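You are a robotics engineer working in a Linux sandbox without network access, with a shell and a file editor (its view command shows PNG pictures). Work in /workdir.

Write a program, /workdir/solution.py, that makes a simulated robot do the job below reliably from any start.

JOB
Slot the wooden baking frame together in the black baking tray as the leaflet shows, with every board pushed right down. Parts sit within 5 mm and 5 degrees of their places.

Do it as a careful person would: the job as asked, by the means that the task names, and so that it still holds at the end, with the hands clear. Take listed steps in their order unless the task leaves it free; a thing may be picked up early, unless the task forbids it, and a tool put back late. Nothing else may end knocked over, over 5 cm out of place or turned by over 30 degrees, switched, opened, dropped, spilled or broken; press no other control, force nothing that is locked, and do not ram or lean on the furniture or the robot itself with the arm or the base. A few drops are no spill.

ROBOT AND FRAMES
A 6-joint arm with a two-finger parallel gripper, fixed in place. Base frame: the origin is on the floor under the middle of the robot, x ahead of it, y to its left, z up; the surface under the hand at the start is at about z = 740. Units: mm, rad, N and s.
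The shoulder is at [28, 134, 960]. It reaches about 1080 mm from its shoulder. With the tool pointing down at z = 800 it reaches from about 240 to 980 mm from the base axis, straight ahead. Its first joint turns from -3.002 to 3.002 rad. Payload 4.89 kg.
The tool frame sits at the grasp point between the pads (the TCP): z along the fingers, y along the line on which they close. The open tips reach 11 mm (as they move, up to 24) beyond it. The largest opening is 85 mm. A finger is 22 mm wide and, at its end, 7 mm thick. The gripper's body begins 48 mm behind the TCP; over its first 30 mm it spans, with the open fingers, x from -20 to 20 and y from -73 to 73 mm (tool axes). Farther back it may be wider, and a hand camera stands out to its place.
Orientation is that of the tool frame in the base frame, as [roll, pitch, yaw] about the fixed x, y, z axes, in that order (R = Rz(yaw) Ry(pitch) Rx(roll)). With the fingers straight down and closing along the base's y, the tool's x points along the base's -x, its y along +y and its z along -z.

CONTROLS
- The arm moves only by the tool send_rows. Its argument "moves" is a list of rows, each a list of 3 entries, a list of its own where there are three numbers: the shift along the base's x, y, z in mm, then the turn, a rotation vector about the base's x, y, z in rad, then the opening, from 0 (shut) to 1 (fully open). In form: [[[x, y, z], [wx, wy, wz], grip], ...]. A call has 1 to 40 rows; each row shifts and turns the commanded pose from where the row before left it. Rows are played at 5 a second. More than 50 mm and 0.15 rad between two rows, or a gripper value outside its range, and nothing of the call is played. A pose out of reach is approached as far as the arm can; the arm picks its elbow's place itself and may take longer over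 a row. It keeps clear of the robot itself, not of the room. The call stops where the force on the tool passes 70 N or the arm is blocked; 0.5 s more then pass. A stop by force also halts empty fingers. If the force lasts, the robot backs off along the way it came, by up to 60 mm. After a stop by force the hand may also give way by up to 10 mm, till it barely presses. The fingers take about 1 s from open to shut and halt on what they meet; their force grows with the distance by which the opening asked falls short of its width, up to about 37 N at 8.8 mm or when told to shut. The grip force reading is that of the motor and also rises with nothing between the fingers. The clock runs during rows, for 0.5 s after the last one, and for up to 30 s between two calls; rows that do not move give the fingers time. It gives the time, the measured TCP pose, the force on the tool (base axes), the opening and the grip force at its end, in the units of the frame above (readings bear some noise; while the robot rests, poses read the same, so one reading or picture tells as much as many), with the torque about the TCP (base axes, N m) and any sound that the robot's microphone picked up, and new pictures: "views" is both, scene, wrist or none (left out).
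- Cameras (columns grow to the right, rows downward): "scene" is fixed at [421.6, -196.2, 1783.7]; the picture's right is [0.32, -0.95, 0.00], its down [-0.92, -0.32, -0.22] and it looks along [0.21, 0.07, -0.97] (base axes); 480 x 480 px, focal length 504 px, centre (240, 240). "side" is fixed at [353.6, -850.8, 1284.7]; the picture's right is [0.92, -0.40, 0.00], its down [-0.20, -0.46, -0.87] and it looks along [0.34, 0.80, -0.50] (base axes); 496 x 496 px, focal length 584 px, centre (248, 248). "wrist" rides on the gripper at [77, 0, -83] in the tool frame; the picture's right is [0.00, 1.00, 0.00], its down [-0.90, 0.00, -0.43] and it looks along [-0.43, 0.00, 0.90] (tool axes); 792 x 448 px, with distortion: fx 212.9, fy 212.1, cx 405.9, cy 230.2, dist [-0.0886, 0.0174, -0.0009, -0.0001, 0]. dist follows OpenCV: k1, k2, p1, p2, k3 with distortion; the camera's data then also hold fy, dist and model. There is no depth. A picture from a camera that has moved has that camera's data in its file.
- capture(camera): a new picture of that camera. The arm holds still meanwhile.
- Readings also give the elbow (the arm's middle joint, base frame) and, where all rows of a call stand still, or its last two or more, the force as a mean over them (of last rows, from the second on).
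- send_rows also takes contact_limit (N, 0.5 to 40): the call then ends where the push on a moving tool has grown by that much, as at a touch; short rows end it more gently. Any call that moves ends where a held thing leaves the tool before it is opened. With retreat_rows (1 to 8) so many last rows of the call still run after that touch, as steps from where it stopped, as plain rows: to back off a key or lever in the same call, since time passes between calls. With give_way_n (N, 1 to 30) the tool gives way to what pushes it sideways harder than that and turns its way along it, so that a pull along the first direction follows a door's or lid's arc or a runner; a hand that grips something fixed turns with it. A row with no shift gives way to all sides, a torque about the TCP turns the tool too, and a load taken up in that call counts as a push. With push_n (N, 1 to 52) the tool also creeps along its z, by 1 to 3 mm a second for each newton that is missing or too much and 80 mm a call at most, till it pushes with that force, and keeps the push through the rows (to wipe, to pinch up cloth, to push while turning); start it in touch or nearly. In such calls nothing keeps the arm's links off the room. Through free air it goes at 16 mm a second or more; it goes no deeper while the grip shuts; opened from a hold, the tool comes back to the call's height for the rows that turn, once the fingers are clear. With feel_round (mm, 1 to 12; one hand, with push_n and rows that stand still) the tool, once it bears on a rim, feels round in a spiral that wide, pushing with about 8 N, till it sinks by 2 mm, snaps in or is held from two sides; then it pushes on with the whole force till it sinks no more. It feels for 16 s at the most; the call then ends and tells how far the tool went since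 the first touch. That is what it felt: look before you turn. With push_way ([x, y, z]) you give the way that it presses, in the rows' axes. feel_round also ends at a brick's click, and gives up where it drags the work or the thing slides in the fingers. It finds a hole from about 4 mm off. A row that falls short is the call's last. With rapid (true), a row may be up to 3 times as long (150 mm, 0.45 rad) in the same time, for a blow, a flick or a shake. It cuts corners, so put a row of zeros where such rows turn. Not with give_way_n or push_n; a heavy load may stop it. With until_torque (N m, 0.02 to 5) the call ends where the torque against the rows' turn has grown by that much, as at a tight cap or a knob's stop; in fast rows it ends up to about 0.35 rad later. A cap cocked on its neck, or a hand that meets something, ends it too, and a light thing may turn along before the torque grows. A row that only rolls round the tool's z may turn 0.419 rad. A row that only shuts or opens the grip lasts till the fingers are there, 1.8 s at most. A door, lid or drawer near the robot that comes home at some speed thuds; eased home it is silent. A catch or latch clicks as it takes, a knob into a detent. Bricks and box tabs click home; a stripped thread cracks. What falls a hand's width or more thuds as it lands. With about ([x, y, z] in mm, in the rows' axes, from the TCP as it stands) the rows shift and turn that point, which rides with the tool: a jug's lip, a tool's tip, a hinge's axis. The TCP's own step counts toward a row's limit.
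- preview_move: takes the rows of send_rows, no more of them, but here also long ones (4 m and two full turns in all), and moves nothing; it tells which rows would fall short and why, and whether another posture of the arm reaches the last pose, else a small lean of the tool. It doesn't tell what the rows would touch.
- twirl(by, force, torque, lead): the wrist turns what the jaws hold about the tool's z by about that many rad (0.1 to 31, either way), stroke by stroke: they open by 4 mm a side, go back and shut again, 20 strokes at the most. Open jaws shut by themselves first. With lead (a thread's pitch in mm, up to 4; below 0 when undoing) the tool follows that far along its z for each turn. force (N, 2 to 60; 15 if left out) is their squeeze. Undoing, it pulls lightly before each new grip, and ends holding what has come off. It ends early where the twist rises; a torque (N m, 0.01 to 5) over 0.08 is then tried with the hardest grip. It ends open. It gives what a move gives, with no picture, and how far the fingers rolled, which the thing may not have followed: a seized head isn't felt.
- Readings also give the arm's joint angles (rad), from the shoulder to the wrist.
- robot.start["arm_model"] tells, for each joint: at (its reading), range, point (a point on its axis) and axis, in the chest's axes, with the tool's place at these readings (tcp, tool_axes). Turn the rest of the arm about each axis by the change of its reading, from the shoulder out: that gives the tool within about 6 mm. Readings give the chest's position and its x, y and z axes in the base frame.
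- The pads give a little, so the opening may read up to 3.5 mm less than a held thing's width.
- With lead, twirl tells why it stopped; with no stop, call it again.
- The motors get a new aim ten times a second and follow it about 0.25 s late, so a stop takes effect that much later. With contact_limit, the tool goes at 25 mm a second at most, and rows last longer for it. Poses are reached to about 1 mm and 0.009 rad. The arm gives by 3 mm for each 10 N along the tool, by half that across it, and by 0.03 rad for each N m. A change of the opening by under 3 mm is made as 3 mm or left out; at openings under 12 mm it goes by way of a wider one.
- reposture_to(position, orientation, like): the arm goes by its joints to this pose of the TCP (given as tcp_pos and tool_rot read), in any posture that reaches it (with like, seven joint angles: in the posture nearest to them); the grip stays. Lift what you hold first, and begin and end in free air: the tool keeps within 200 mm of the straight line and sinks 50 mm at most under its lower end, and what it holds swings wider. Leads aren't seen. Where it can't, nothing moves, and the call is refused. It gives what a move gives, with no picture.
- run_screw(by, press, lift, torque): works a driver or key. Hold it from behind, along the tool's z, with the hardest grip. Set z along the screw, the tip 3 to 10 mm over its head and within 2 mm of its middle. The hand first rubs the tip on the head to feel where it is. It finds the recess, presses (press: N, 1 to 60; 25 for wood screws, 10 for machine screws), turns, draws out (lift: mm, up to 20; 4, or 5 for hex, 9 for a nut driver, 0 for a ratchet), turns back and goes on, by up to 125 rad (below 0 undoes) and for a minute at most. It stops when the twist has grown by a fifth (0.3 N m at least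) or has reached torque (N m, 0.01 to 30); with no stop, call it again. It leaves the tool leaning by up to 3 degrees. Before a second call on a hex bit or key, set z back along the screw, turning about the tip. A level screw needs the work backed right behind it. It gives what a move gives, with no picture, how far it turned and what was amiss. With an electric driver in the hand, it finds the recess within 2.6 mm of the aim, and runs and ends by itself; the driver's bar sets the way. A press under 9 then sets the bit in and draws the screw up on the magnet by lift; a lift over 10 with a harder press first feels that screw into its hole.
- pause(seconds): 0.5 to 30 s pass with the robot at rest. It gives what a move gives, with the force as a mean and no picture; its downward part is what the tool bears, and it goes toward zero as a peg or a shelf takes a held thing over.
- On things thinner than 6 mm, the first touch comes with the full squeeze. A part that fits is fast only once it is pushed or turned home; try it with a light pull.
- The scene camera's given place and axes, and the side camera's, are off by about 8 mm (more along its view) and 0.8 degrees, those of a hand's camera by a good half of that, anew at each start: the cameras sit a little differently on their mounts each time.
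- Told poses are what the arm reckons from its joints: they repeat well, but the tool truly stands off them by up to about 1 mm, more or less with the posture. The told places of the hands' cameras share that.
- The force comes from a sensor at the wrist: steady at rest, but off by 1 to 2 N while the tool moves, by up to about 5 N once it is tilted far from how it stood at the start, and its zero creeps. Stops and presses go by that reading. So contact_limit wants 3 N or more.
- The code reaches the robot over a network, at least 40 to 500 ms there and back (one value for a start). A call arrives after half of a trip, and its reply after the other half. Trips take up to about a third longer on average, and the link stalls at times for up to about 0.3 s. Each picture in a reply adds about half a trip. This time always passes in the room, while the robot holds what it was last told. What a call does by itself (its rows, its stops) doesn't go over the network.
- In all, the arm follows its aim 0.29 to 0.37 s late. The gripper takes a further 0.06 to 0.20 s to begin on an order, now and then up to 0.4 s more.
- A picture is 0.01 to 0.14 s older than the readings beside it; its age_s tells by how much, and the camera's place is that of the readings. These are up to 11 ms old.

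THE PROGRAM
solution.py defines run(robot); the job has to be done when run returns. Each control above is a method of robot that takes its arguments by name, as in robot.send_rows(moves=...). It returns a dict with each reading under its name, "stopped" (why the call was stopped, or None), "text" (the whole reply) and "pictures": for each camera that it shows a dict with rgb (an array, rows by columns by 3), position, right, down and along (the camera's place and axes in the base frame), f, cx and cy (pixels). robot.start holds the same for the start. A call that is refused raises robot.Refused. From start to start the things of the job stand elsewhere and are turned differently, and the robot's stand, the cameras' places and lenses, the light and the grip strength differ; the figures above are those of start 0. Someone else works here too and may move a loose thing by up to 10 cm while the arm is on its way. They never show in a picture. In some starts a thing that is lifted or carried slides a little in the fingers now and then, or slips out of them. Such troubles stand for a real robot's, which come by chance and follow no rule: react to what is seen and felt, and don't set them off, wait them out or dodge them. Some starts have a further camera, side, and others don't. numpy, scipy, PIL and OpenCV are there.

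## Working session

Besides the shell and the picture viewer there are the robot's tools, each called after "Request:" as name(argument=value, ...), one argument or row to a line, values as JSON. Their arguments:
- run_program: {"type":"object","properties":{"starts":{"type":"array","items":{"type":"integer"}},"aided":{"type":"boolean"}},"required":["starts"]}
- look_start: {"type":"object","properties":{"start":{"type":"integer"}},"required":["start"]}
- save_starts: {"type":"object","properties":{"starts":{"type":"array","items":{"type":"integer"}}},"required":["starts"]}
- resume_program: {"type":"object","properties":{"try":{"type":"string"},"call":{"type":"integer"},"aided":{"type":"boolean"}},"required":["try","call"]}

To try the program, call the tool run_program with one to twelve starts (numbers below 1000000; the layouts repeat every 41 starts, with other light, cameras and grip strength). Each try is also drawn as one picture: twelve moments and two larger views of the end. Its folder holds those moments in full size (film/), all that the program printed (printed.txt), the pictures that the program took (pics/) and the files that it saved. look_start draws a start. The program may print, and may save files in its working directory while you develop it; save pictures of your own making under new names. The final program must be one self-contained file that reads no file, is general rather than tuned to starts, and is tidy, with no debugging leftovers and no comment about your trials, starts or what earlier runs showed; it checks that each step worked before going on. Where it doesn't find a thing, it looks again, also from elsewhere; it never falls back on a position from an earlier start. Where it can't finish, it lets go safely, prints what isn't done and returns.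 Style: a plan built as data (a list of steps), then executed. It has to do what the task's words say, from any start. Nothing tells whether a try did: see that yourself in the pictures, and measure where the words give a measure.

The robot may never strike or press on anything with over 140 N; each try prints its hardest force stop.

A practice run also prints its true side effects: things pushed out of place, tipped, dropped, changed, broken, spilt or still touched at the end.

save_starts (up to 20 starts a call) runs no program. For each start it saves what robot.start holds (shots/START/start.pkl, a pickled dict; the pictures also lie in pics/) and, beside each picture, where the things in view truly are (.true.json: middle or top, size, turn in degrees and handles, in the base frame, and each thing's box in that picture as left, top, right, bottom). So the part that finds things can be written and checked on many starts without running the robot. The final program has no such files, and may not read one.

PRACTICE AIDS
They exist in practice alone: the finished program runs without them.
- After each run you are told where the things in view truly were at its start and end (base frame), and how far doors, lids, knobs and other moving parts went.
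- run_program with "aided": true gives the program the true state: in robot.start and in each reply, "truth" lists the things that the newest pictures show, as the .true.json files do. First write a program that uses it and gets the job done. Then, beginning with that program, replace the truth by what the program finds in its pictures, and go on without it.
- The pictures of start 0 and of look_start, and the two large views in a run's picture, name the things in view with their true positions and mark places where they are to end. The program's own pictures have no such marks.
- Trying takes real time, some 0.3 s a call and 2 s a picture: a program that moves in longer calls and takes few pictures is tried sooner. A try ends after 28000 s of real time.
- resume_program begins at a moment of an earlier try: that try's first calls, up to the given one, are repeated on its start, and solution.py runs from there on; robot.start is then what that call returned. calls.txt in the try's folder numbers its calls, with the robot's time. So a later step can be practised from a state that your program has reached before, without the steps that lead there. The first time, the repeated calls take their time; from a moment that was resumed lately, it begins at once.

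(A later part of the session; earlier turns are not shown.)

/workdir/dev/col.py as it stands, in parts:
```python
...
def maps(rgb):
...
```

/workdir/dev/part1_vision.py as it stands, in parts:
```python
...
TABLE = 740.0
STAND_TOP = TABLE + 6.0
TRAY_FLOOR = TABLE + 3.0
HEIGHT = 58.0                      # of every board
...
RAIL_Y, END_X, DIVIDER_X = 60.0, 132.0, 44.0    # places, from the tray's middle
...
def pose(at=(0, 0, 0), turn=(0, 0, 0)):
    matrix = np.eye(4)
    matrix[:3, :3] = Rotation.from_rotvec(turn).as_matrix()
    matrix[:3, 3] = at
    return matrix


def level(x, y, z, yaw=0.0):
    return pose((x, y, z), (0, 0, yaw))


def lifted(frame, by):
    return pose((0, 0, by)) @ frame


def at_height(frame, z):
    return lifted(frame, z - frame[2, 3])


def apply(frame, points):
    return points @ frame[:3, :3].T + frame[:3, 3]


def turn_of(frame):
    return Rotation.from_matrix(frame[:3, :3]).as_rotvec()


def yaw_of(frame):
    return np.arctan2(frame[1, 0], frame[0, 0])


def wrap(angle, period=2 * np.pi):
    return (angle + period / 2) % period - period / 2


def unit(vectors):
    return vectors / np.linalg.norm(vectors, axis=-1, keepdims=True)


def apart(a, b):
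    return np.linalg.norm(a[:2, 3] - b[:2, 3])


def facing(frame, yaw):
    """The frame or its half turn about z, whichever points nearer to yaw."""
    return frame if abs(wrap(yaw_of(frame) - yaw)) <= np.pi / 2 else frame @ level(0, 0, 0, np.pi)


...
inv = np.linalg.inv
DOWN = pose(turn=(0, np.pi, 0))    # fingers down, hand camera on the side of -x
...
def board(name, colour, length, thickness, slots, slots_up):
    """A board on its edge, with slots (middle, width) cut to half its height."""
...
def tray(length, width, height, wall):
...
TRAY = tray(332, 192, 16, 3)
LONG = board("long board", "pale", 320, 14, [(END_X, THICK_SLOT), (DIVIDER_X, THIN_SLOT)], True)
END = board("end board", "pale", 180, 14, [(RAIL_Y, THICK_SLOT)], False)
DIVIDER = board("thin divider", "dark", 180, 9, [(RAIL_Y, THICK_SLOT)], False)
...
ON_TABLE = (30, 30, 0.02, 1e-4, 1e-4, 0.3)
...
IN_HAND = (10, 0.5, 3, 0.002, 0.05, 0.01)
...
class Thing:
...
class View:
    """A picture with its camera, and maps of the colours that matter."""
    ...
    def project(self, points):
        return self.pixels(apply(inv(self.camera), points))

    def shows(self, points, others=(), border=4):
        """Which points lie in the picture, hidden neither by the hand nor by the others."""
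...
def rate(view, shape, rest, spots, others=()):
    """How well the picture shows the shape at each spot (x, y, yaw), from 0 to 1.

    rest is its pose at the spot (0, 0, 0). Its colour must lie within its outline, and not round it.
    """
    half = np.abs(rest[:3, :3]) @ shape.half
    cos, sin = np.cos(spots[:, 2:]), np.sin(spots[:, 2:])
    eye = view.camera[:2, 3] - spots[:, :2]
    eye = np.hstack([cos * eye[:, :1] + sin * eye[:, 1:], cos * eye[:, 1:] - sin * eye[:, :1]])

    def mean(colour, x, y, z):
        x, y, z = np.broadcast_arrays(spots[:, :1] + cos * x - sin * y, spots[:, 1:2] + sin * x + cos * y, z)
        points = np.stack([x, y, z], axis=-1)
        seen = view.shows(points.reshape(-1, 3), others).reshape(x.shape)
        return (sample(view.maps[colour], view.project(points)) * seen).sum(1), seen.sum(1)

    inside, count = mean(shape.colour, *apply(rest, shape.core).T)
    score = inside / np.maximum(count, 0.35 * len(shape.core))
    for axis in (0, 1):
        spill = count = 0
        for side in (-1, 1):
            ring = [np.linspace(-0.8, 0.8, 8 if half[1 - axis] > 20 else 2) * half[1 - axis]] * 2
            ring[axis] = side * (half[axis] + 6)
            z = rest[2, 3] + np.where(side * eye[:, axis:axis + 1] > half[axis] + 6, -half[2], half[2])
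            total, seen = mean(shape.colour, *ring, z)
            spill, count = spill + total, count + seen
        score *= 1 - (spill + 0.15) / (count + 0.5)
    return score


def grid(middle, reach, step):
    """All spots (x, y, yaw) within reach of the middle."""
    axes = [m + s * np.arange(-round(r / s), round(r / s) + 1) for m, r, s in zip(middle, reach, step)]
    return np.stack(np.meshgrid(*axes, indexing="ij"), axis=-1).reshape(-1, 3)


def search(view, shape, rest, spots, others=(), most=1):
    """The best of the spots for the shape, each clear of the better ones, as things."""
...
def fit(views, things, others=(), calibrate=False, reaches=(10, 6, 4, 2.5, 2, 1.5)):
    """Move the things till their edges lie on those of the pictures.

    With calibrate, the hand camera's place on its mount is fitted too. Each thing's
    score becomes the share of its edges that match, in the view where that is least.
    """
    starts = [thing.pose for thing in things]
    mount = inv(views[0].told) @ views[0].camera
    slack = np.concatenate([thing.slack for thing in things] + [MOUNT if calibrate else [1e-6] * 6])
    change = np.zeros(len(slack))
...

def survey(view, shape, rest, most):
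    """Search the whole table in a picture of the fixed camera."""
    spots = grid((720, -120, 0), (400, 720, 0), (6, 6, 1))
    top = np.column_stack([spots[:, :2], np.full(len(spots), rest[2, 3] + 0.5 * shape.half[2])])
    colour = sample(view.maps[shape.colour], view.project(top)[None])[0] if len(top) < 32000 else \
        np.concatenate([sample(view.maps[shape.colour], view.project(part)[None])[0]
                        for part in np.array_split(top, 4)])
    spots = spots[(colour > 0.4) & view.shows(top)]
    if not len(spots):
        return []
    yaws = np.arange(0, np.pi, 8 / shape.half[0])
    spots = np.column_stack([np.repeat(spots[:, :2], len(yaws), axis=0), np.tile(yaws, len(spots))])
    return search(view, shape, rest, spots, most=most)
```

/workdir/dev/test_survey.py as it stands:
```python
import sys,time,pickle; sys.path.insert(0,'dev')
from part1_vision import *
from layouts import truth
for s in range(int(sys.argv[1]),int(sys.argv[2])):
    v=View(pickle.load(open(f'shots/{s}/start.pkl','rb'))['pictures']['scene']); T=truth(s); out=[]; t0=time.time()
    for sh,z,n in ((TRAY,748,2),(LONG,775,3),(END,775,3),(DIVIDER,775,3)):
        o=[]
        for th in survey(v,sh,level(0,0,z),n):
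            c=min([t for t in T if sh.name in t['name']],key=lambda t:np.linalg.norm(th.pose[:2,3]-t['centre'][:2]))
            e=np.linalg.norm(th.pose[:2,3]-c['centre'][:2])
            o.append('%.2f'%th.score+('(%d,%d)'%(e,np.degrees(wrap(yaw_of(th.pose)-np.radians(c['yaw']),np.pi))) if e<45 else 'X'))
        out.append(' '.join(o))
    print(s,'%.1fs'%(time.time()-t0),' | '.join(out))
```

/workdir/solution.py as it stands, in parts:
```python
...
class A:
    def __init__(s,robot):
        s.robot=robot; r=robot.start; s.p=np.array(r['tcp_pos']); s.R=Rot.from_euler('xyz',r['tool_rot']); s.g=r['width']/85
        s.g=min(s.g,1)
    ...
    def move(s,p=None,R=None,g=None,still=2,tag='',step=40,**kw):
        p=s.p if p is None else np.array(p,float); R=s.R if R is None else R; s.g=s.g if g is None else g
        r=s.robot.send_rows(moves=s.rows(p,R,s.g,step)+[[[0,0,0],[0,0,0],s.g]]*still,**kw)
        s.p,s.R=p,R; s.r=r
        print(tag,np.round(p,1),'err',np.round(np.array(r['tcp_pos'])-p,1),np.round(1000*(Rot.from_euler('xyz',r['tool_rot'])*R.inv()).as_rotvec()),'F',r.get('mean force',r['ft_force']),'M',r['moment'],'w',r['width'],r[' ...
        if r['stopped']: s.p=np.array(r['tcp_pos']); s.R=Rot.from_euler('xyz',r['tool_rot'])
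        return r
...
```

```bash
cd /workdir; python3 - <<'E'
s=open('dev/part1_vision.py').read()
a=s.index('def survey(')
s=s[:a]+'''def survey(view, shape, rest, most, others=(), middle=(720, -120), reach=(400, 720)):
    """Search a stretch of the table for the shape, turned any way."""
    spots = grid((*middle, 0), (*reach, 0), (6, 6, 1))
    top = np.column_stack([spots[:, :2], np.full(len(spots), rest[2, 3])])
    u, v = np.clip(view.project(top), 0, np.array(view.rgb.shape[1::-1]) - 1).round().astype(int).T
    spots = spots[(view.maps[shape.colour][v, u] > 0.4) & view.shows(top)]
    if not len(spots):
        return []
    yaws = np.arange(0, np.pi, 8 / shape.half[0])
    spots = np.column_stack([np.repeat(spots[:, :2], len(yaws), axis=0), np.tile(yaws, len(spots))])
    return search(view, shape, rest, spots, others, most)
'''
s=s.replace('''            ring = [np.linspace(-0.8, 0.8, 8 if half[1 - axis] > 20 else 2) * half[1 - axis]] * 2
            ring[axis] = side * (half[axis] + 6)
''','''            broad = half[1 - axis] > 20
            ring = [np.linspace(-0.8, 0.8, 8) * half[1 - axis] if broad else 0] * 2
            ring[axis] = side * (half[axis] + (6 if broad else np.array([6, 15, 25])))
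''')
open('dev/part1_vision.py','w').write(s)
E
cat > dev/part2_job.py <<'E'


# --------------------------------------------------------------------- arm

FULL_OPENING, OPEN = 85.0, 38.0
BITE = 11.0                        # the TCP grips this far under a board's top
TRAVEL_Z = 878.0                   # a carried board clears the standing ones
GRASP_REACH, LOOK_REACH = 905.0, 890.0    # from the first joint's axis, fingers down
CAMERA_OUT = 77.0
PARK = level(300, 250, 1030) @ DOWN


class Mishap(Exception):
    """A step went wrong in a way that another try may mend."""


class Arm:
    def __init__(self, robot):
        self.robot = robot
        self.read(robot.start)
        self.aim, self.opening = self.pose, min(self.width, FULL_OPENING)
        self.axis = (np.array(robot.start["chest position"]) + robot.start["arm_model"]["point"][0])[:2]

    def read(self, reply):
        self.pose = pose(reply["tcp_pos"], Rotation.from_euler("xyz", reply["tool_rot"]).as_rotvec())
        self.width = reply["width"]
        self.force = np.array(reply.get("mean force", reply["ft_force"]))

    def radius(self, frame):
        return np.linalg.norm(frame[:2, 3] - self.axis)

    def within(self, frame, reach):
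        """The frame, drawn in towards the arm if it is farther out than reach."""
        inward = unit(self.axis - frame[:2, 3]) * max(0.0, self.radius(frame) - reach)
        return pose((*inward, 0)) @ frame

    def play(self, rows, **options):
        """Send rows of (shift, turn); gives why they were stopped, if they were."""
        moves = [[list(map(float, shift)), list(map(float, turn)), self.opening / FULL_OPENING]
                 for shift, turn in rows]
        for first in range(0, len(moves), 40):
            reply = self.robot.send_rows(moves=moves[first:first + 40], **options)
            self.read(reply)
            if reply["stopped"]:
                self.aim = self.pose
                return reply["stopped"]
        return None

    def move(self, *path, step=40.0, rest=1, **options):
        """Go through the poses in straight lines, at most step mm a row."""
        rows = []
        for goal in path:
            shift, turn = goal[:3, 3] - self.aim[:3, 3], turn_of(goal @ inv(self.aim))
            count = int(np.ceil(max(np.linalg.norm(shift) / step, np.linalg.norm(turn) / 0.14) - 1e-3))
            shares = [0.5, *[1.0] * (count - 1), 0.5] if count > 2 else [1.0] * count
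            rows += [(shift * share / sum(shares), turn * share / sum(shares)) for share in shares]
            self.aim = goal
        stopped = self.play(rows + [(np.zeros(3), np.zeros(3))] * rest, **options)
        if np.linalg.norm(self.pose[:3, 3] - self.aim[:3, 3]) > 15:
            self.aim = self.pose
        return stopped

    def trim(self, goal):
        """Take out what is left of the error after a move to the goal."""
        for _ in range(3):
            shift, turn = goal[:3, 3] - self.pose[:3, 3], turn_of(goal @ inv(self.pose))
            shift = np.where(np.abs(shift) > 0.6, shift, 0)
            turn = np.where(np.abs(turn) > 0.005, turn, 0)
            if not shift.any() and not turn.any():
                break
            self.play([(shift, turn), (np.zeros(3), np.zeros(3))])
        self.aim = goal

    def grip(self, opening):
        self.opening = opening
        self.move(rest=4)

    def view(self, mount):
        picture = self.robot.capture(camera="wrist")["pictures"]["wrist"]
        return View(picture, mount, self.pose, self.width)


# --------------------------------------------------------------------- job

@dataclass(frozen=True)
class Place:
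    """Where a board belongs, from the tray's middle."""
    shape: Shape
    x: float
    y: float

    def on(self, tray_pose):
        yaw = 0 if self.shape is LONG else np.pi / 2
        return at_height(tray_pose @ level(self.x, self.y, 0, yaw), TRAY_FLOOR + HEIGHT / 2)


HOLD = inv(pose((0, 0, HEIGHT / 2 - BITE)) @ DOWN)     # a gripped board, in the tool frame
TRAY_REST = level(0, 0, TABLE + TRAY.half[2])
BOARD_REST = level(0, 0, STAND_TOP + HEIGHT / 2)
CALIBRATION_VIEWS = [(0, 50, 900, -1.7), (-60, -50, 980, -0.6), (-10, 0, 860, 0.5), (-30, -50, 900, 1.7)]


class Job:
    def __init__(self, robot):
        self.robot, self.arm = robot, Arm(robot)
        self.mount = np.eye(4)
        self.scene_error = np.zeros(3)
        self.tray = None
        self.loose = []            # boards still to be put in
        self.frame = {}            # place -> board in the tray
        self.held = None           # board in the hand, with its pose in the tool frame
        self.drawn = np.zeros(3)   # how far the stand has been drawn from its place

    # ---- getting about

    def go(self, goal):
        """Travel above everything to the goal, keeping in front of the leaflet."""
        arm = self.arm
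        z = max(TRAVEL_Z, min(goal[2, 3], arm.aim[2, 3]))
        start = at_height(arm.aim, max(arm.aim[2, 3], z))
        end = at_height(goal, max(goal[2, 3], z))
        path = [start, end, goal]
        turn = yaw_of(end @ DOWN) - yaw_of(start @ DOWN)
        if apart(start, end) > 120 or abs(turn) > 0.3:
            limit = 800.0
            if self.tray:
                swing = self.held.shape.half[0] if self.held else 40
                limit = self.tray.pose[0, 3] + np.abs(self.tray.pose[0, :3]) @ TRAY.half + 30 - swing
            a, b = (pose((min(0, limit - p[0, 3]), 0, 0)) @ p for p in (start, end))
            half_way = level(*(a[:3, 3] + b[:3, 3]) / 2, yaw_of(start @ DOWN) + turn / 2) @ DOWN
            path[1:1] = [a, half_way, b]
        stopped = arm.move(*path, step=32.0 if self.held else 45.0)
        if stopped:
            raise Mishap(f"the arm was stopped on its way ({stopped})")

    def handy(self, frame):
        """The frame or its half turn, whichever suits the wrist better."""
        yaw = np.clip(yaw_of(self.arm.aim @ DOWN), -0.3, 0.3)
        return facing(frame, yaw)

    def look_down(self, frame, z):
        """A picture with the hand camera over the frame's origin."""
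        tool = at_height(frame @ pose((CAMERA_OUT, 0, 0)), z) @ DOWN
        self.go(self.arm.within(tool, LOOK_REACH - 0.3 * max(0, z - 900)))
        return self.arm.view(self.mount)

    # ---- finding things

    def find_things(self):
        """Clear the fixed camera's view and find the tray and the loose boards in it."""
        self.go(PARK)
        view = View(self.robot.capture(camera="scene")["pictures"]["scene"])
        view.camera = pose(self.scene_error) @ view.camera
        trays = survey(view, TRAY, TRAY_REST, 1, list(self.frame.values()))
        if not trays or trays[0].score < 0.5:
            raise Mishap("the tray is not to be seen")
        if self.tray is None or apart(self.tray.pose, trays[0].pose) > 15:
            self.tray = trays[0]
            self.tray.slack = ON_TABLE
        self.loose = []
        for shape in (LONG, END, DIVIDER):
            left = 2 - sum(place.shape is shape for place in self.frame)
            known = [*self.frame.values(), *self.loose]
            self.loose += [thing for thing in survey(view, shape, BOARD_REST, left, known) if thing.score > 0.4]

    def sight(self, view, guess, others=()):
        """The thing as the picture shows it, near the guess or else farther off; or None."""
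        shape, rest = guess.shape, level(0, 0, guess.pose[2, 3])
        near = grid((*guess.pose[:2, 3], yaw_of(guess.pose)), (24, 24, 0.1), (4, 4, 0.025))
        for find in (lambda: search(view, shape, rest, near, others),
                     lambda: survey(view, shape, rest, 1, others, guess.pose[:2, 3], (130, 130))):
            for thing in find():
                if thing.score > 0.6:
                    thing.pose, thing.slack = facing(thing.pose, yaw_of(guess.pose)), guess.slack
                    fit([view], [thing], others)
                    if thing.score > 0.55:
                        return thing
        return None

    def calibrate(self):
        """Measure the tray from four sides, and with it how the hand camera sits on its mount."""
        rough, views = self.tray, []
        for dx, dy, z, yaw in CALIBRATION_VIEWS:
            x, y = self.tray.pose[:2, 3]
            views.append(self.look_down(level(x + dx, y + dy, 0, yaw), z))
            seen = self.sight(views[-1], self.tray)
            if seen is None:
                raise Mishap("the hand camera does not find the tray")
            self.tray = seen
        fit(views, [self.tray], calibrate=True, reaches=(16, 12, 8, 6, 4, 2.5, 2, 1.5))
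        if self.tray.score < 0.7:
            raise Mishap("the views of the tray do not agree")
        self.mount = inv(views[0].told) @ views[0].camera
        error = self.tray.pose[:3, 3] - rough.pose[:3, 3]
        self.scene_error += error
        for thing in self.loose:
            thing.pose = pose(error) @ thing.pose

    def measure_loose(self, guess):
        frame = self.handy(guess.pose)
        view = self.look_down(frame @ pose((-0.45 * guess.shape.half[0], 0, 0)), 890)
        seen = self.sight(view, guess, list(self.frame.values()))
        if seen is None:
            self.loose.remove(guess)
            raise Mishap(f"the {guess.shape.name} is not where it was")
        guess.pose = self.handy(seen.pose)

    def measure_frame(self, view, others=()):
        """Find the tray and the boards in it anew."""
        boards = list(self.frame.values())
        before = self.tray.pose
        fit([view], [self.tray], [*boards, *others], reaches=(6, 4, 2.5, 2))
        if self.tray.score < 0.6:
            self.tray.pose = before
            seen = self.sight(view, self.tray, others)
            if seen is None:
                raise Mishap("the tray is not where it was")
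            self.tray = seen
            for thing in boards:
                thing.pose = seen.pose @ inv(before) @ thing.pose
        if boards:
            fit([view], boards, [self.tray, *others], reaches=(6, 4, 2.5, 2, 1.5))

    # ---- handling boards

    def grasp(self, thing):
        arm = self.arm
        tool = at_height(thing.pose, thing.pose[2, 3]) @ inv(HOLD)
        tool = level(*tool[:3, 3], yaw_of(thing.pose)) @ DOWN
        arm.opening = OPEN
        above = lifted(tool, BITE + 30)
        arm.move(at_height(above, max(above[2, 3], arm.aim[2, 3] - 20)), above)
        arm.trim(above)
        if arm.move(tool, step=5.0, contact_limit=8):
            raise Mishap(f"the fingers met something above the {thing.shape.name}")
        arm.grip(0)
        if abs(arm.width - 2 * thing.shape.half[1]) > 2.5:
            arm.grip(OPEN)
            raise Mishap(f"the fingers did not close on the {thing.shape.name}")

    def draw_in(self, far):
        """Bring a board into reach by drawing its stand along with the nearest board in it."""
        arm = self.arm
        normal = far.pose[:3, 1] * np.sign(far.pose[:2, 1] @ (arm.axis - far.pose[:2, 3]))
        mates = [thing for thing in self.loose if thing is not far and apart(thing.pose, far.pose) < 220
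                 and abs(apply(inv(far.pose), thing.pose[:3, 3])[0]) < 30]
        ways = [way for way in range(150) if arm.radius(pose(way * normal) @ far.pose) < GRASP_REACH - 3]
        if not mates or not ways:
            raise Mishap(f"the {far.shape.name} is out of reach")
        handle = min(mates, key=lambda thing: arm.radius(thing.pose))
        self.measure_loose(handle)
        self.grasp(handle)
        shift = self.slide((ways[0] + 2) * normal)
        arm.grip(OPEN)
        self.drawn += shift
        for thing in (far, *mates):
            thing.pose = pose(shift) @ thing.pose

    def slide(self, shift):
        start = self.arm.pose[:3, 3]
        self.arm.move(pose(shift) @ self.arm.aim, step=5.0, contact_limit=8)
        return (self.arm.pose[:3, 3] - start) * [1, 1, 0]

    def fetch(self, shape):
        if not any(thing.shape is shape for thing in self.loose):
            self.find_things()
        boards = [thing for thing in self.loose if thing.shape is shape]
        if not boards:
            raise Mishap(f"no {shape.name} is to be seen")
        thing = max(boards, key=lambda board: self.arm.radius(board.pose))
        self.arm.opening = OPEN
        self.measure_loose(thing)
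        if self.arm.radius(thing.pose) > GRASP_REACH:
            self.draw_in(thing)
            self.measure_loose(thing)
        self.grasp(thing)
        self.loose.remove(thing)
        self.held = Thing(shape, inv(self.arm.pose) @ thing.pose, IN_HAND)
        self.held.pose = HOLD @ pose((self.held.pose[0, 3] * -1, 0, 0))
        if self.drawn.any() and len(self.frame) == 5:
            self.drawn += self.slide(-self.drawn)
        self.arm.move(lifted(self.arm.aim, 25), step=10.0, rest=0)

    def measure_held(self, view):
        thing = Thing(self.held.shape, view.tool @ self.held.pose, IN_HAND)
        fit([view], [thing], reaches=(16, 8, 4, 2.5, 2, 1.5))
        if thing.score < 0.4:
            raise Mishap(f"the {thing.shape.name} is not in the hand")
        self.held.pose = inv(view.tool) @ thing.pose
        return thing

    def seat(self, place):
        """Where the board has to go, given the long boards that stand already."""
        rails = [(p, thing) for p, thing in self.frame.items() if p.shape is LONG and p != place]
        if not rails:
            return place.on(self.tray.pose)
        yaw = yaw_of(self.tray.pose)
        if place.shape is LONG:
            other, rail = rails[0]
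            middle = apply(facing(rail.pose, yaw), np.array([0, place.y - other.y, 0]))
            return level(*middle[:2], TRAY_FLOOR + HEIGHT / 2, yaw_of(rail.pose))
        a, b = (apply(facing(rail.pose, yaw), np.array([place.x, 0, 0])) for _, rail in rails)
        return level(*(a + b)[:2] / 2, TRAY_FLOOR + HEIGHT / 2, np.arctan2(*(b - a)[1::-1]))

    def put_down(self, place):
        arm = self.arm
        seat = self.handy(self.seat(place))
        back = -35 if place.shape is LONG else 40
        self.go(arm.within(at_height(seat @ pose((back, 0, 0)), 895) @ DOWN, LOOK_REACH))
        view = arm.view(self.mount)
        self.measure_frame(view, [self.measure_held(view)])
        seat = facing(self.seat(place), yaw_of(seat))
        tool = seat @ inv(self.held.pose)
        above = lifted(tool, 22 if place.shape is LONG else HEIGHT + 6)
        arm.move(at_height(above, TRAVEL_Z), above, step=20.0)
        arm.trim(above)
        arm.move(lifted(tool, 3), step=4.0, contact_limit=8)
        arm.move(lifted(tool, -6), step=1.0, contact_limit=8)
        arm.grip(OPEN)
        self.frame[place] = Thing(place.shape, seat)
        self.held = None

    def inspect(self):
        across = self.handy(self.tray.pose @ level(0, 0, 0, np.pi / 2))
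        self.measure_frame(self.look_down(across @ pose((-25, 0, 0)), 900))

    def put_in(self, shape, x, y):
        self.fetch(shape)
        self.put_down(Place(shape, x, y))
        self.inspect()

    def leave(self):
        self.go(at_height(self.arm.aim, 950))


PLAN = [
    ("find the parts", Job.find_things),
    ("measure the tray", Job.calibrate),
    ("stand the first long board in the tray", Job.put_in, LONG, 0, RAIL_Y),
    ("stand the second long board in the tray", Job.put_in, LONG, 0, -RAIL_Y),
    ("slot in the first end board", Job.put_in, END, END_X, 0),
    ("slot in the second end board", Job.put_in, END, -END_X, 0),
    ("slot in the first divider", Job.put_in, DIVIDER, DIVIDER_X, 0),
    ("slot in the second divider", Job.put_in, DIVIDER, -DIVIDER_X, 0),
    ("take the hand away", Job.leave),
]


def run(robot):
    job = Job(robot)
    for words, step, *arguments in PLAN:
        for _ in range(3):
            try:
                step(job, *arguments)
                break
            except Mishap as mishap:
                print(f"{words}: {mishap}")
                if job.held:
                    return
        else:
            return
E
cat > dev/shim.py <<'E'


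# ======================= practice shim (not part of the final program) =======================
import pickle as _pk, traceback as _tb, time as _time
_LOG = []; _REC = []; _STD = ('time','tcp_pos','tool_rot','ft_force','mean force','moment','width','finger_force','joint angles','elbow','chest position','chest axes',"joints allow a turn about the tool's z of")
def _log(*a): _LOG.append(' '.join(str(x) for x in a))
def _fmt(M):
    return '(%.1f %.1f %.1f y%.2f p%.2f r%.2f)' % (*M[:3, 3], np.degrees(wrap(yaw_of(M), np.pi)), np.degrees(np.arcsin(np.clip(M[2, 0], -1, 1))), np.degrees(np.arcsin(np.clip(M[2, 1], -1, 1))))
class _Robot:
    def __init__(s, r): s.r = r; s.start = r.start; s.Refused = r.Refused; s.n = 0; s.last = {}; _REC.append(('start', {}, r.start))
    def __getattr__(s, name):
        def call(**kw):
            rep = getattr(s.r, name)(**kw); s.n += 1; _REC.append((name, kw, rep))
            if name == 'capture':
                _log(f'  #{s.n} capture', kw['camera'])
                if 'truth' in rep:
                    now = sorted((t['name'][:5], *t['centre'], t['yaw'], t['tilt']) for t in rep['truth'])
                    new = [t for t in now if t not in s.last]; s.last.update({t: 1 for t in new})
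                    if new: _log('     TRUTH', ' '.join('%s(%d %d %d y%d t%d)' % t for t in new))
            elif 'tcp_pos' in rep:
                mv = kw.get('moves', [[[0]*3,[0]*3,0]]); d = np.sum([m[0] for m in mv], 0)
                extra = [l for l in rep['text'].split('\n') if l.split(':')[0] not in _STD]
                _log(f"  #{s.n} t{rep['time']:.0f} n{len(mv)} d{np.round(d,1).tolist()}", {k: v for k, v in kw.items() if k != 'moves'} or '', '->', rep['tcp_pos'], 'F', np.round(rep.get('mean force', rep['ft_force']),1).tolist(), 'w', rep['width'], ('STOP ' + rep['stopped']) if rep['stopped'] else '', extra or '')
            else: _log(f'  #{s.n}', name, rep.get('text', '')[:200])
            return rep
        return call
def _wrap(name):
    f = getattr(Job, name, None)
    if f is None: return
    def g(job, *a, **k):
        if name in ('fetch', 'put_down', 'draw_in', 'calibrate', 'stand_up', 'press', 'mend', 'true_up'): _log('==', name, [getattr(getattr(x, 'shape', x), 'name', '') for x in a])
        r = f(job, *a, **k)
        if name == 'find_things': _log('   found', _fmt(job.tray.pose), [(t.shape.name[:4], _fmt(t.pose), round(float(t.score), 2)) for t in job.loose])
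        if name == 'calibrate': _log('   mount', job.mount[:3, 3].round(2), np.degrees(turn_of(job.mount)).round(2), 'tray', _fmt(job.tray.pose), round(job.tray.score, 2), 'scene', job.scene_error.round())
        if name == 'sight': _log('   sight', a[1].shape.name, r and (_fmt(r.pose), round(float(r.score), 2)))
        if name == 'measure_held' and job.held: _log('   held', _fmt(inv(HOLD) @ job.held.pose), r and round(r.score, 2))
        if name == 'measure_frame': _log('   tray', _fmt(job.tray.pose), round(job.tray.score, 2), ' '.join('%s%s%.2f' % (p.shape.name[0], _fmt(inv(p.on(job.tray.pose)) @ facing(t.pose, yaw_of(p.on(job.tray.pose)))), t.score) for p, t in job.frame.items()))
        return r
    setattr(Job, name, g)
    for i, st in enumerate(PLAN):
        if st[1] is f: PLAN[i] = (st[0], g, *st[2:])
for _n in ('find_things', 'calibrate', 'sight', 'measure_held', 'measure_frame', 'fetch', 'put_down', 'draw_in', 'stand_up', 'press', 'mend', 'true_up'): _wrap(_n)
_run = run; _print = print
def print(*a): _log('PRINT', *a); _print(*a)
def run(robot):
    try: _run(_Robot(robot))
    except Exception: print(_tb.format_exc())
    finally:
        if not getattr(robot, 'replay', False):
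            open('log.txt', 'w').write('\n'.join(_LOG) + '\n')
            for _, _, rep in _REC:
                for p in rep.get('pictures', {}).values():
                    if not isinstance(p['rgb'], bytes): p['rgb'] = cv2.imencode('.png', np.ascontiguousarray(p['rgb']))[1].tobytes()
            _pk.dump(_REC, open('rec.pkl', 'wb'))
E
cat > dev/build.sh <<'E'
#!/bin/bash
cd /workdir; cat dev/part1_vision.py dev/part2_job.py > dev/core.py
if [ "$1" = final ]; then cp dev/core.py solution.py; else cat dev/core.py dev/shim.py > solution.py; fi
python3 -c "import solution"
E
chmod +x dev/build.sh; dev/build.sh; python3 dev/test_survey.py 15 22; df -h /workdir | tail -1
```

```text
15 2.1s 0.96(13,0) 0.37X | 0.94(14,1) 0.74(20,1) 0.49X | 0.90X 0.85(18,0) 0.87X | 0.92(18,0) 0.93(18,0) 0.28X
16 2.9s 0.98(17,0) 0.47X | 0.97(19,0) 0.91(21,0) 0.62X | 0.97(14,-1) 0.94(17,0) 0.93X | 0.95(15,0) 0.92(12,0)
17 2.3s 0.98(10,0) 0.72X | 0.97(11,0) 0.88(13,-1) 0.54X | 0.96X 0.94(13,0) 0.87X | 0.86(12,0) 0.87(12,0) 0.19X
18 1.7s 0.98(11,0) 0.55X | 0.95(12,0) 0.78(14,1) 0.52X | 0.91X 0.91(3,0) 0.86X | 0.64(7,0) 0.47X 0.24X
19 1.4s 0.98(16,0) 0.48X | 0.97(18,0) 0.88(19,0) 0.53X | 0.93(14,0) 0.89X 0.91X | 0.95(13,0) 0.80(13,0)
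20 1.4s 0.98(8,0) 0.50X | 0.97(7,1) 0.90(9,0) 0.54X | 0.96(8,0) 0.91X 0.88(11,0) | 0.91(8,0) 0.82(3,2) 0.17X
21 1.1s 0.98(9,0) 0.35X | 0.97(10,1) 0.89(9,0) 0.56X | 0.94(10,1) 0.90X 0.89X | 0.83(8,1) 0.73(14,1) 0.17X
/dev/vda        252G  1.7G   80G   3% /
```

Request:
run_program(
  starts=[0],
  aided=true,
)

```text
start 0: the program ran to its end; ended at 285 s after 117 calls; force stops 0; side effects: none; picture: runs/010_start0/film.png
truly, at the start (base frame, mm): black baking tray middle [719.0, -71.0, 748.0], turned 171.0 degrees; long board middle [715.0, 265.0, 775.0], turned -10.0 degrees; end board middle [614.0, -374.0, 775.0], turned -90.0 degrees; thin divider middle [550.0, -374.0, 775.0], turned -90.0 degrees; long board middle [704.0, 202.0, 775.0], turned -10.0 degrees; end board middle [742.0, -373.0, 775.0], turned -90.0 degrees; thin divider middle [678.0, -373.0, 775.0], turned -90.0 degrees; drying stand middle [709.0, 233.0, 751.0], turned -10.0 degrees
truly, at the end (base frame, mm): black baking tray middle [719.0, -71.0, 748.0], turned 171.0 degrees; long board middle [709.0, -128.0, 773.0], turned -9.0 degrees; end board middle [850.0, -88.0, 773.0], turned -99.0 degrees; thin divider middle [763.0, -75.0, 773.0], turned -100.0 degrees; long board middle [729.0, -9.0, 773.0], turned -9.0 degrees; end board middle [589.0, -49.0, 773.0], turned -99.0 degrees; thin divider middle [676.0, -62.0, 773.0], turned -100.0 degrees; drying stand middle [709.0, 233.0, 751.0], turned -10.0 degrees; baking frame leaflet middle [1021.0, -123.0, 873.0], turned -93.0 degrees; drying stand middle [646.0, -374.0, 751.0], turned -90.0 degrees
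stand the second long board in the tray: the long board is not where it was
```

```bash
cd /workdir; cat $(ls -d runs/*_start0 | tail -1)/log.txt | cut -c1-330 | head -120
```

```text
cat: runs/010_start0/log.txt: No such file or directory
```

```bash
cd /workdir; ls -la runs/010_start0 | head -20; ls
```

```text
total 1212
drwxr-xr-x  4 agent agent    4096 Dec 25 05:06 .
drwxr-xr-x 12 agent agent    4096 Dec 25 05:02 ..
-rw-r--r--  1 agent agent    2375 Jan  1  1970 calls.txt
drwxr-xr-x  2 agent agent    4096 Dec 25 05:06 film
-rw-r--r--  1 agent agent 1172810 Jan  1  1970 film.png
drwxr-xr-x  2 agent agent    4096 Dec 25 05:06 pics
-rw-r--r--  1 agent agent      76 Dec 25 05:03 printed.txt
-rw-r--r--  1 agent agent   37975 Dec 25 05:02 solution.py
dev
pics
runs
shots
solution.py
start0
```

View /workdir/runs/010_start0/film.png

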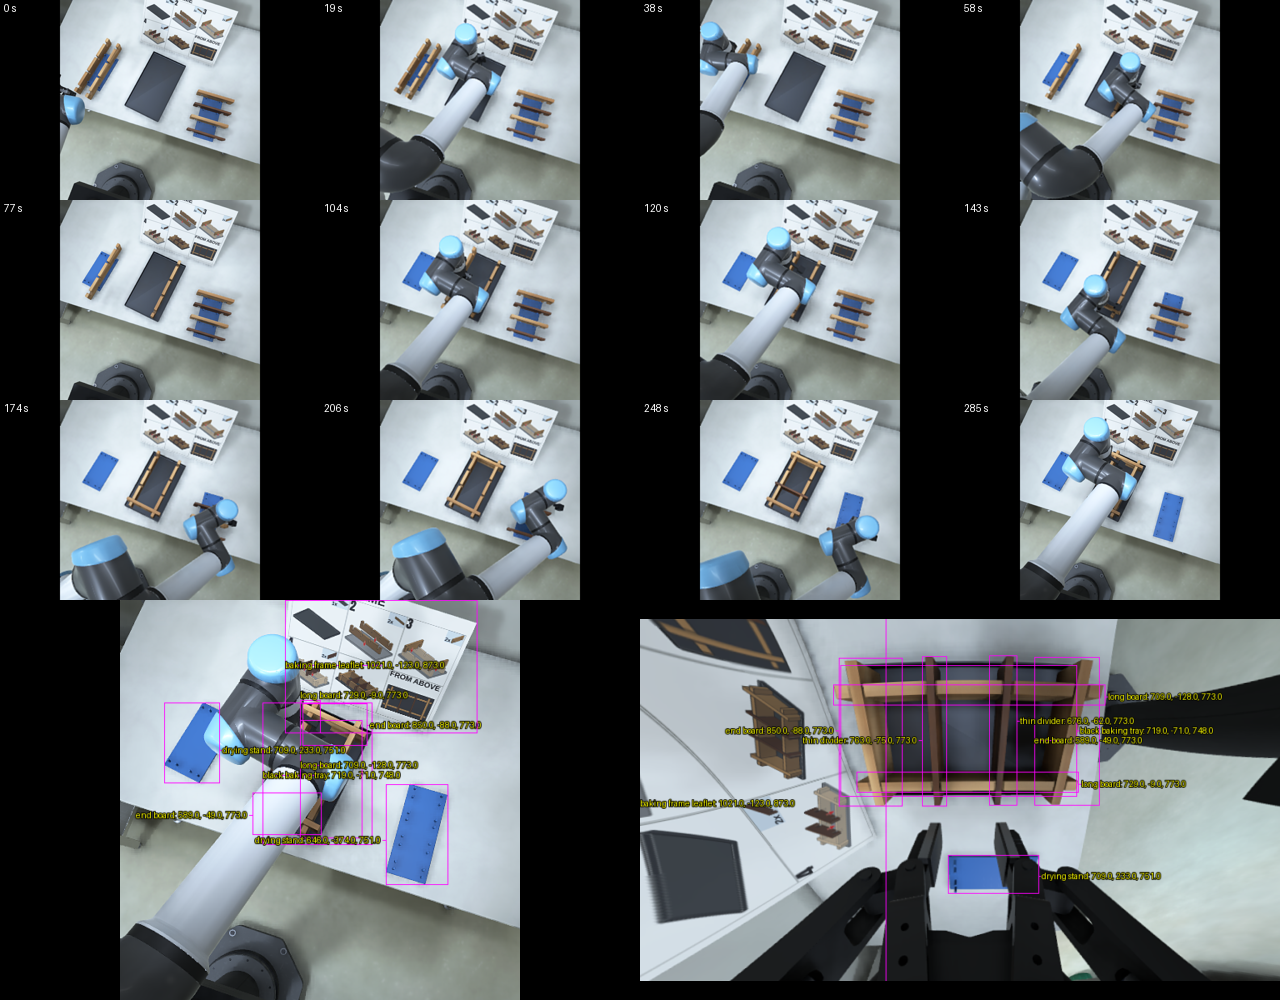

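```bash
cd /workdir; sed -i "s/if not getattr(robot, 'replay', False):/if type(robot).__name__ != 'Replay':/" dev/shim.py; sed -i 's/TRAY_FLOOR = TABLE + 3.0/TRAY_FLOOR = TABLE + 4.0/' dev/part1_vision.py; dev/build.sh
```

```text
(no output)
```

Request:
run_program(
  starts=[0,1,35,15],
  aided=true,
)

```text
start 0: the program ran to its end; ended at 47 s after 19 calls; force stops 0; side effects: frame side0 is still touched; picture: runs/011_start0/film.png
truly, at the start (base frame, mm): black baking tray middle [719.0, -71.0, 748.0], turned 171.0 degrees; long board middle [715.0, 265.0, 775.0], turned -10.0 degrees; end board middle [614.0, -374.0, 775.0], turned -90.0 degrees; thin divider middle [550.0, -374.0, 775.0], turned -90.0 degrees; long board middle [704.0, 202.0, 775.0], turned -10.0 degrees; end board middle [742.0, -373.0, 775.0], turned -90.0 degrees; thin divider middle [678.0, -373.0, 775.0], turned -90.0 degrees; drying stand middle [709.0, 233.0, 751.0], turned -10.0 degrees
truly, at the end (base frame, mm): black baking tray middle [719.0, -71.0, 748.0], turned 171.0 degrees; long board middle [680.0, -124.0, 877.0], turned -9.0 degrees; end board middle [614.0, -374.0, 775.0], turned -90.0 degrees; thin divider middle [550.0, -374.0, 775.0], turned -90.0 degrees; long board middle [704.0, 202.0, 775.0], turned -10.0 degrees; end board middle [742.0, -373.0, 775.0], turned -90.0 degrees; thin divider middle [678.0, -373.0, 775.0], turned -90.0 degrees; drying stand middle [646.0, -374.0, 751.0], turned -90.0 degrees; baking frame leaflet middle [1021.0, -123.0, 873.0], turned -93.0 degrees; drying stand middle [709.0, 233.0, 751.0], turned -10.0 degrees
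stand the first long board in the tray: the long board is not in the hand

start 1: the program ran to its end; ended at 251 s after 126 calls; force stops 0; side effects: none; picture: runs/011_start1/film.png
truly, at the start (base frame, mm): black baking tray middle [714.0, -110.0, 748.0], turned 172.0 degrees; long board middle [770.0, 116.0, 775.0], turned 0.0 degrees; end board middle [742.0, -509.0, 775.0], turned -126.0 degrees; thin divider middle [690.0, -471.0, 775.0], turned -126.0 degrees; long board middle [770.0, 52.0, 775.0], turned 0.0 degrees; end board middle [845.0, -585.0, 775.0], turned -126.0 degrees; thin divider middle [793.0, -547.0, 775.0], turned -126.0 degrees
truly, at the end (base frame, mm): black baking tray middle [714.0, -110.0, 748.0], turned 172.0 degrees; long board middle [705.0, -170.0, 773.0], turned -8.0 degrees; end board middle [840.0, -159.0, 802.0], turned -98.0 degrees; thin divider middle [757.0, -118.0, 773.0], turned -98.0 degrees; long board middle [722.0, -52.0, 773.0], turned -9.0 degrees; end board middle [583.0, -91.0, 773.0], turned -98.0 degrees; thin divider middle [670.0, -104.0, 773.0], turned -98.0 degrees; drying stand middle [770.0, 84.0, 751.0], turned 0.0 degrees; baking frame leaflet middle [1065.0, -299.0, 873.0], turned -88.0 degrees

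start 35: the program ran to its end; ended at 17 s after 8 calls; force stops 0; side effects: none; picture: runs/011_start35/film.png
truly, at the start (base frame, mm): black baking tray middle [703.0, -209.0, 748.0], turned -78.0 degrees; long board middle [736.0, 98.0, 775.0], turned -13.0 degrees; end board middle [729.0, -543.0, 775.0], turned -107.0 degrees; thin divider middle [668.0, -524.0, 775.0], turned -107.0 degrees; long board middle [722.0, 35.0, 775.0], turned -13.0 degrees; end board middle [852.0, -579.0, 775.0], turned -107.0 degrees; thin divider middle [791.0, -561.0, 775.0], turned -107.0 degrees
truly, at the end (base frame, mm): black baking tray middle [703.0, -209.0, 748.0], turned -78.0 degrees; long board middle [736.0, 98.0, 775.0], turned -13.0 degrees; end board middle [729.0, -543.0, 775.0], turned -107.0 degrees; thin divider middle [668.0, -524.0, 775.0], turned -107.0 degrees; long board middle [722.0, 35.0, 775.0], turned -13.0 degrees; end board middle [852.0, -579.0, 775.0], turned -107.0 degrees; thin divider middle [791.0, -561.0, 775.0], turned -107.0 degrees; drying stand middle [760.0, -552.0, 751.0], turned -107.0 degrees; baking frame leaflet middle [1058.0, -190.0, 873.0], turned -90.0 degrees; drying stand middle [729.0, 67.0, 751.0], turned -13.0 degrees
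measure the tray: the hand camera does not find the tray
measure the tray: the hand camera does not find the tray
measure the tray: the hand camera does not find the tray

start 15: the program ran to its end; ended at 210 s after 115 calls; force stops 0; side effects: none; picture: runs/011_start15/film.png
truly, at the start (base frame, mm): black baking tray middle [817.0, -143.0, 748.0], turned -94.0 degrees; long board middle [778.0, 220.0, 775.0], turned -5.0 degrees; end board middle [659.0, -433.0, 775.0], turned -94.0 degrees; thin divider middle [595.0, -428.0, 775.0], turned -94.0 degrees; long board middle [773.0, 157.0, 775.0], turned -5.0 degrees; end board middle [786.0, -442.0, 775.0], turned -94.0 degrees; thin divider middle [722.0, -438.0, 775.0], turned -94.0 degrees; drying stand middle [776.0, 189.0, 751.0], turned -5.0 degrees
truly, at the end (base frame, mm): black baking tray middle [817.0, -143.0, 748.0], turned -94.0 degrees; long board middle [759.0, -134.0, 779.0], turned -94.0 degrees; end board middle [816.0, -237.0, 811.0], turned 9.0 degrees; thin divider middle [820.0, -174.0, 806.0], turned 4.0 degrees; long board middle [884.0, -125.0, 779.0], turned -89.0 degrees; end board middle [829.0, 2.0, 813.0], turned 4.0 degrees; thin divider middle [824.0, -86.0, 806.0], turned 4.0 degrees; baking frame leaflet middle [1109.0, -45.0, 873.0], turned -83.0 degrees; drying stand middle [690.0, -435.0, 751.0], turned -94.0 degrees; drying stand middle [776.0, 189.0, 751.0], turned -5.0 degrees
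```

```bash
cd /workdir; cat $(ls -d runs/*_start0 | tail -1)/log.txt | cut -c1-300 | head -110
```

```text
  #1 t3 n9 d[-205.7, 8.1, 35.1]  -> [300.0, 249.9, 1030.4] F [0.5, 0.4, -0.4] w 85.1  
  #2 capture scene
     TRUTH black(719 -71 748 y171 t0) end b(614 -374 775 y-90 t0) end b(742 -373 775 y-90 t0) long (704 202 775 y-10 t0) long (715 265 775 y-10 t0) thin (550 -374 775 y-90 t0) thin (678 -373 775 y-90 t0)
   found (710.2 -74.3 748.0 y-7.71 p0.00 r0.00) [('long', '(691.4 195.1 775.0 y-8.24 p0.00 r0.00)', 0.96), ('long', '(700.4 259.0 775.0 y-8.11 p0.00 r0.00)', 0.86), ('end ', '(616.9 -378.2 775.0 y-88.15 p0.00 r0.00)', 0.95), ('end ', '(745.8 -375.2 775.0 y-89.34 p0.00 r0.00)', 0.92), ('thin', '(553.
== calibrate []
  #3 t11 n17 d[400.3, -350.7, -130.0]  -> [700.8, -99.9, 900.0] F [-0.6, 0.4, -0.2] w 85.1  
  #4 capture wrist
     TRUTH bakin(1021 -123 873 y-93 t0) dryin(646 -374 751 y-90 t0) dryin(709 233 751 y-10 t0)
   sight baking tray ('(720.1 -64.0 748.0 y-8.86 p0.00 r0.00)', 0.87)
  #5 t15 n11 d[23.4, -56.8, 80.0]  -> [723.8, -157.0, 979.9] F [-0.2, 0.1, -0.1] w 85.1  
  #6 capture wrist
   sight baking tray ('(713.6 -67.3 748.0 y-8.80 p0.00 r0.00)', 0.99)
  #7 t19 n12 d[47.6, 127.1, -120.0]  -> [771.2, -29.9, 859.3] F [-0.1, 0.2, 0.4] w 85.1  
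  #8 capture wrist
   sight baking tray ('(716.3 -73.9 748.0 y-9.08 p-0.00 r0.00)', 0.85)
  #9 t24 n14 d[-94.8, -17.1, 40.0]  -> [676.6, -46.9, 899.8] F [-0.1, -0.3, -0.1] w 85.1  
  #10 capture wrist
   sight baking tray ('(723.1 -77.3 748.0 y-8.81 p-0.00 r-0.00)', 0.84)
   mount [-1.14  3.95  3.14] [-0.32  0.26  0.23] tray (720.2 -70.7 748.0 y-8.88 p0.00 r-0.00) 0.96 scene [10.  4.  0.]
== fetch ['long board']
  #11 t29 n17 d[39.0, 309.5, -10.0]  -> [716.0, 262.5, 889.8] F [-0.1, -0.3, 0.2] w 38.1  
  #12 capture wrist
   sight long board ('(710.8 266.0 775.0 y-9.76 p0.00 r-0.00)', 0.57)
  #13 t32 n3 d[-4.6, 4.0, -56.0]  -> [710.5, 266.7, 833.9] F [0.2, 0.5, 0.3] w 38.1  
  #14 t33 n2 d[0.0, -0.7, 0.0]  -> [710.9, 265.9, 834.0] F [0.0, 0.2, 0.2] w 38.1  
  #15 t36 n11 d[0.0, 0.0, -41.0] {'contact_limit': 8} -> [710.9, 265.8, 792.1] F [0.3, 0.3, 0.4] w 38.1  
  #16 t39 n4 d[0.0, 0.0, 0.0]  -> [710.9, 265.8, 792.2] F [0.3, 0.5, 0.6] w 14.1  
  #17 t41 n4 d[0.0, 0.0, 25.0]  -> [711.0, 265.6, 816.7] F [-0.3, 0.0, -1.8] w 14.1  
== put_down ['long board']
  #18 t46 n19 d[-34.4, -390.5, 77.0]  -> [675.9, -124.8, 894.0] F [-0.3, 0.7, -1.6] w 14.1  
  #19 capture wrist
     TRUTH long (680 -124 877 y-9 t0)
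PRINT stand the first long board in the tray: the long board is not in the hand
```

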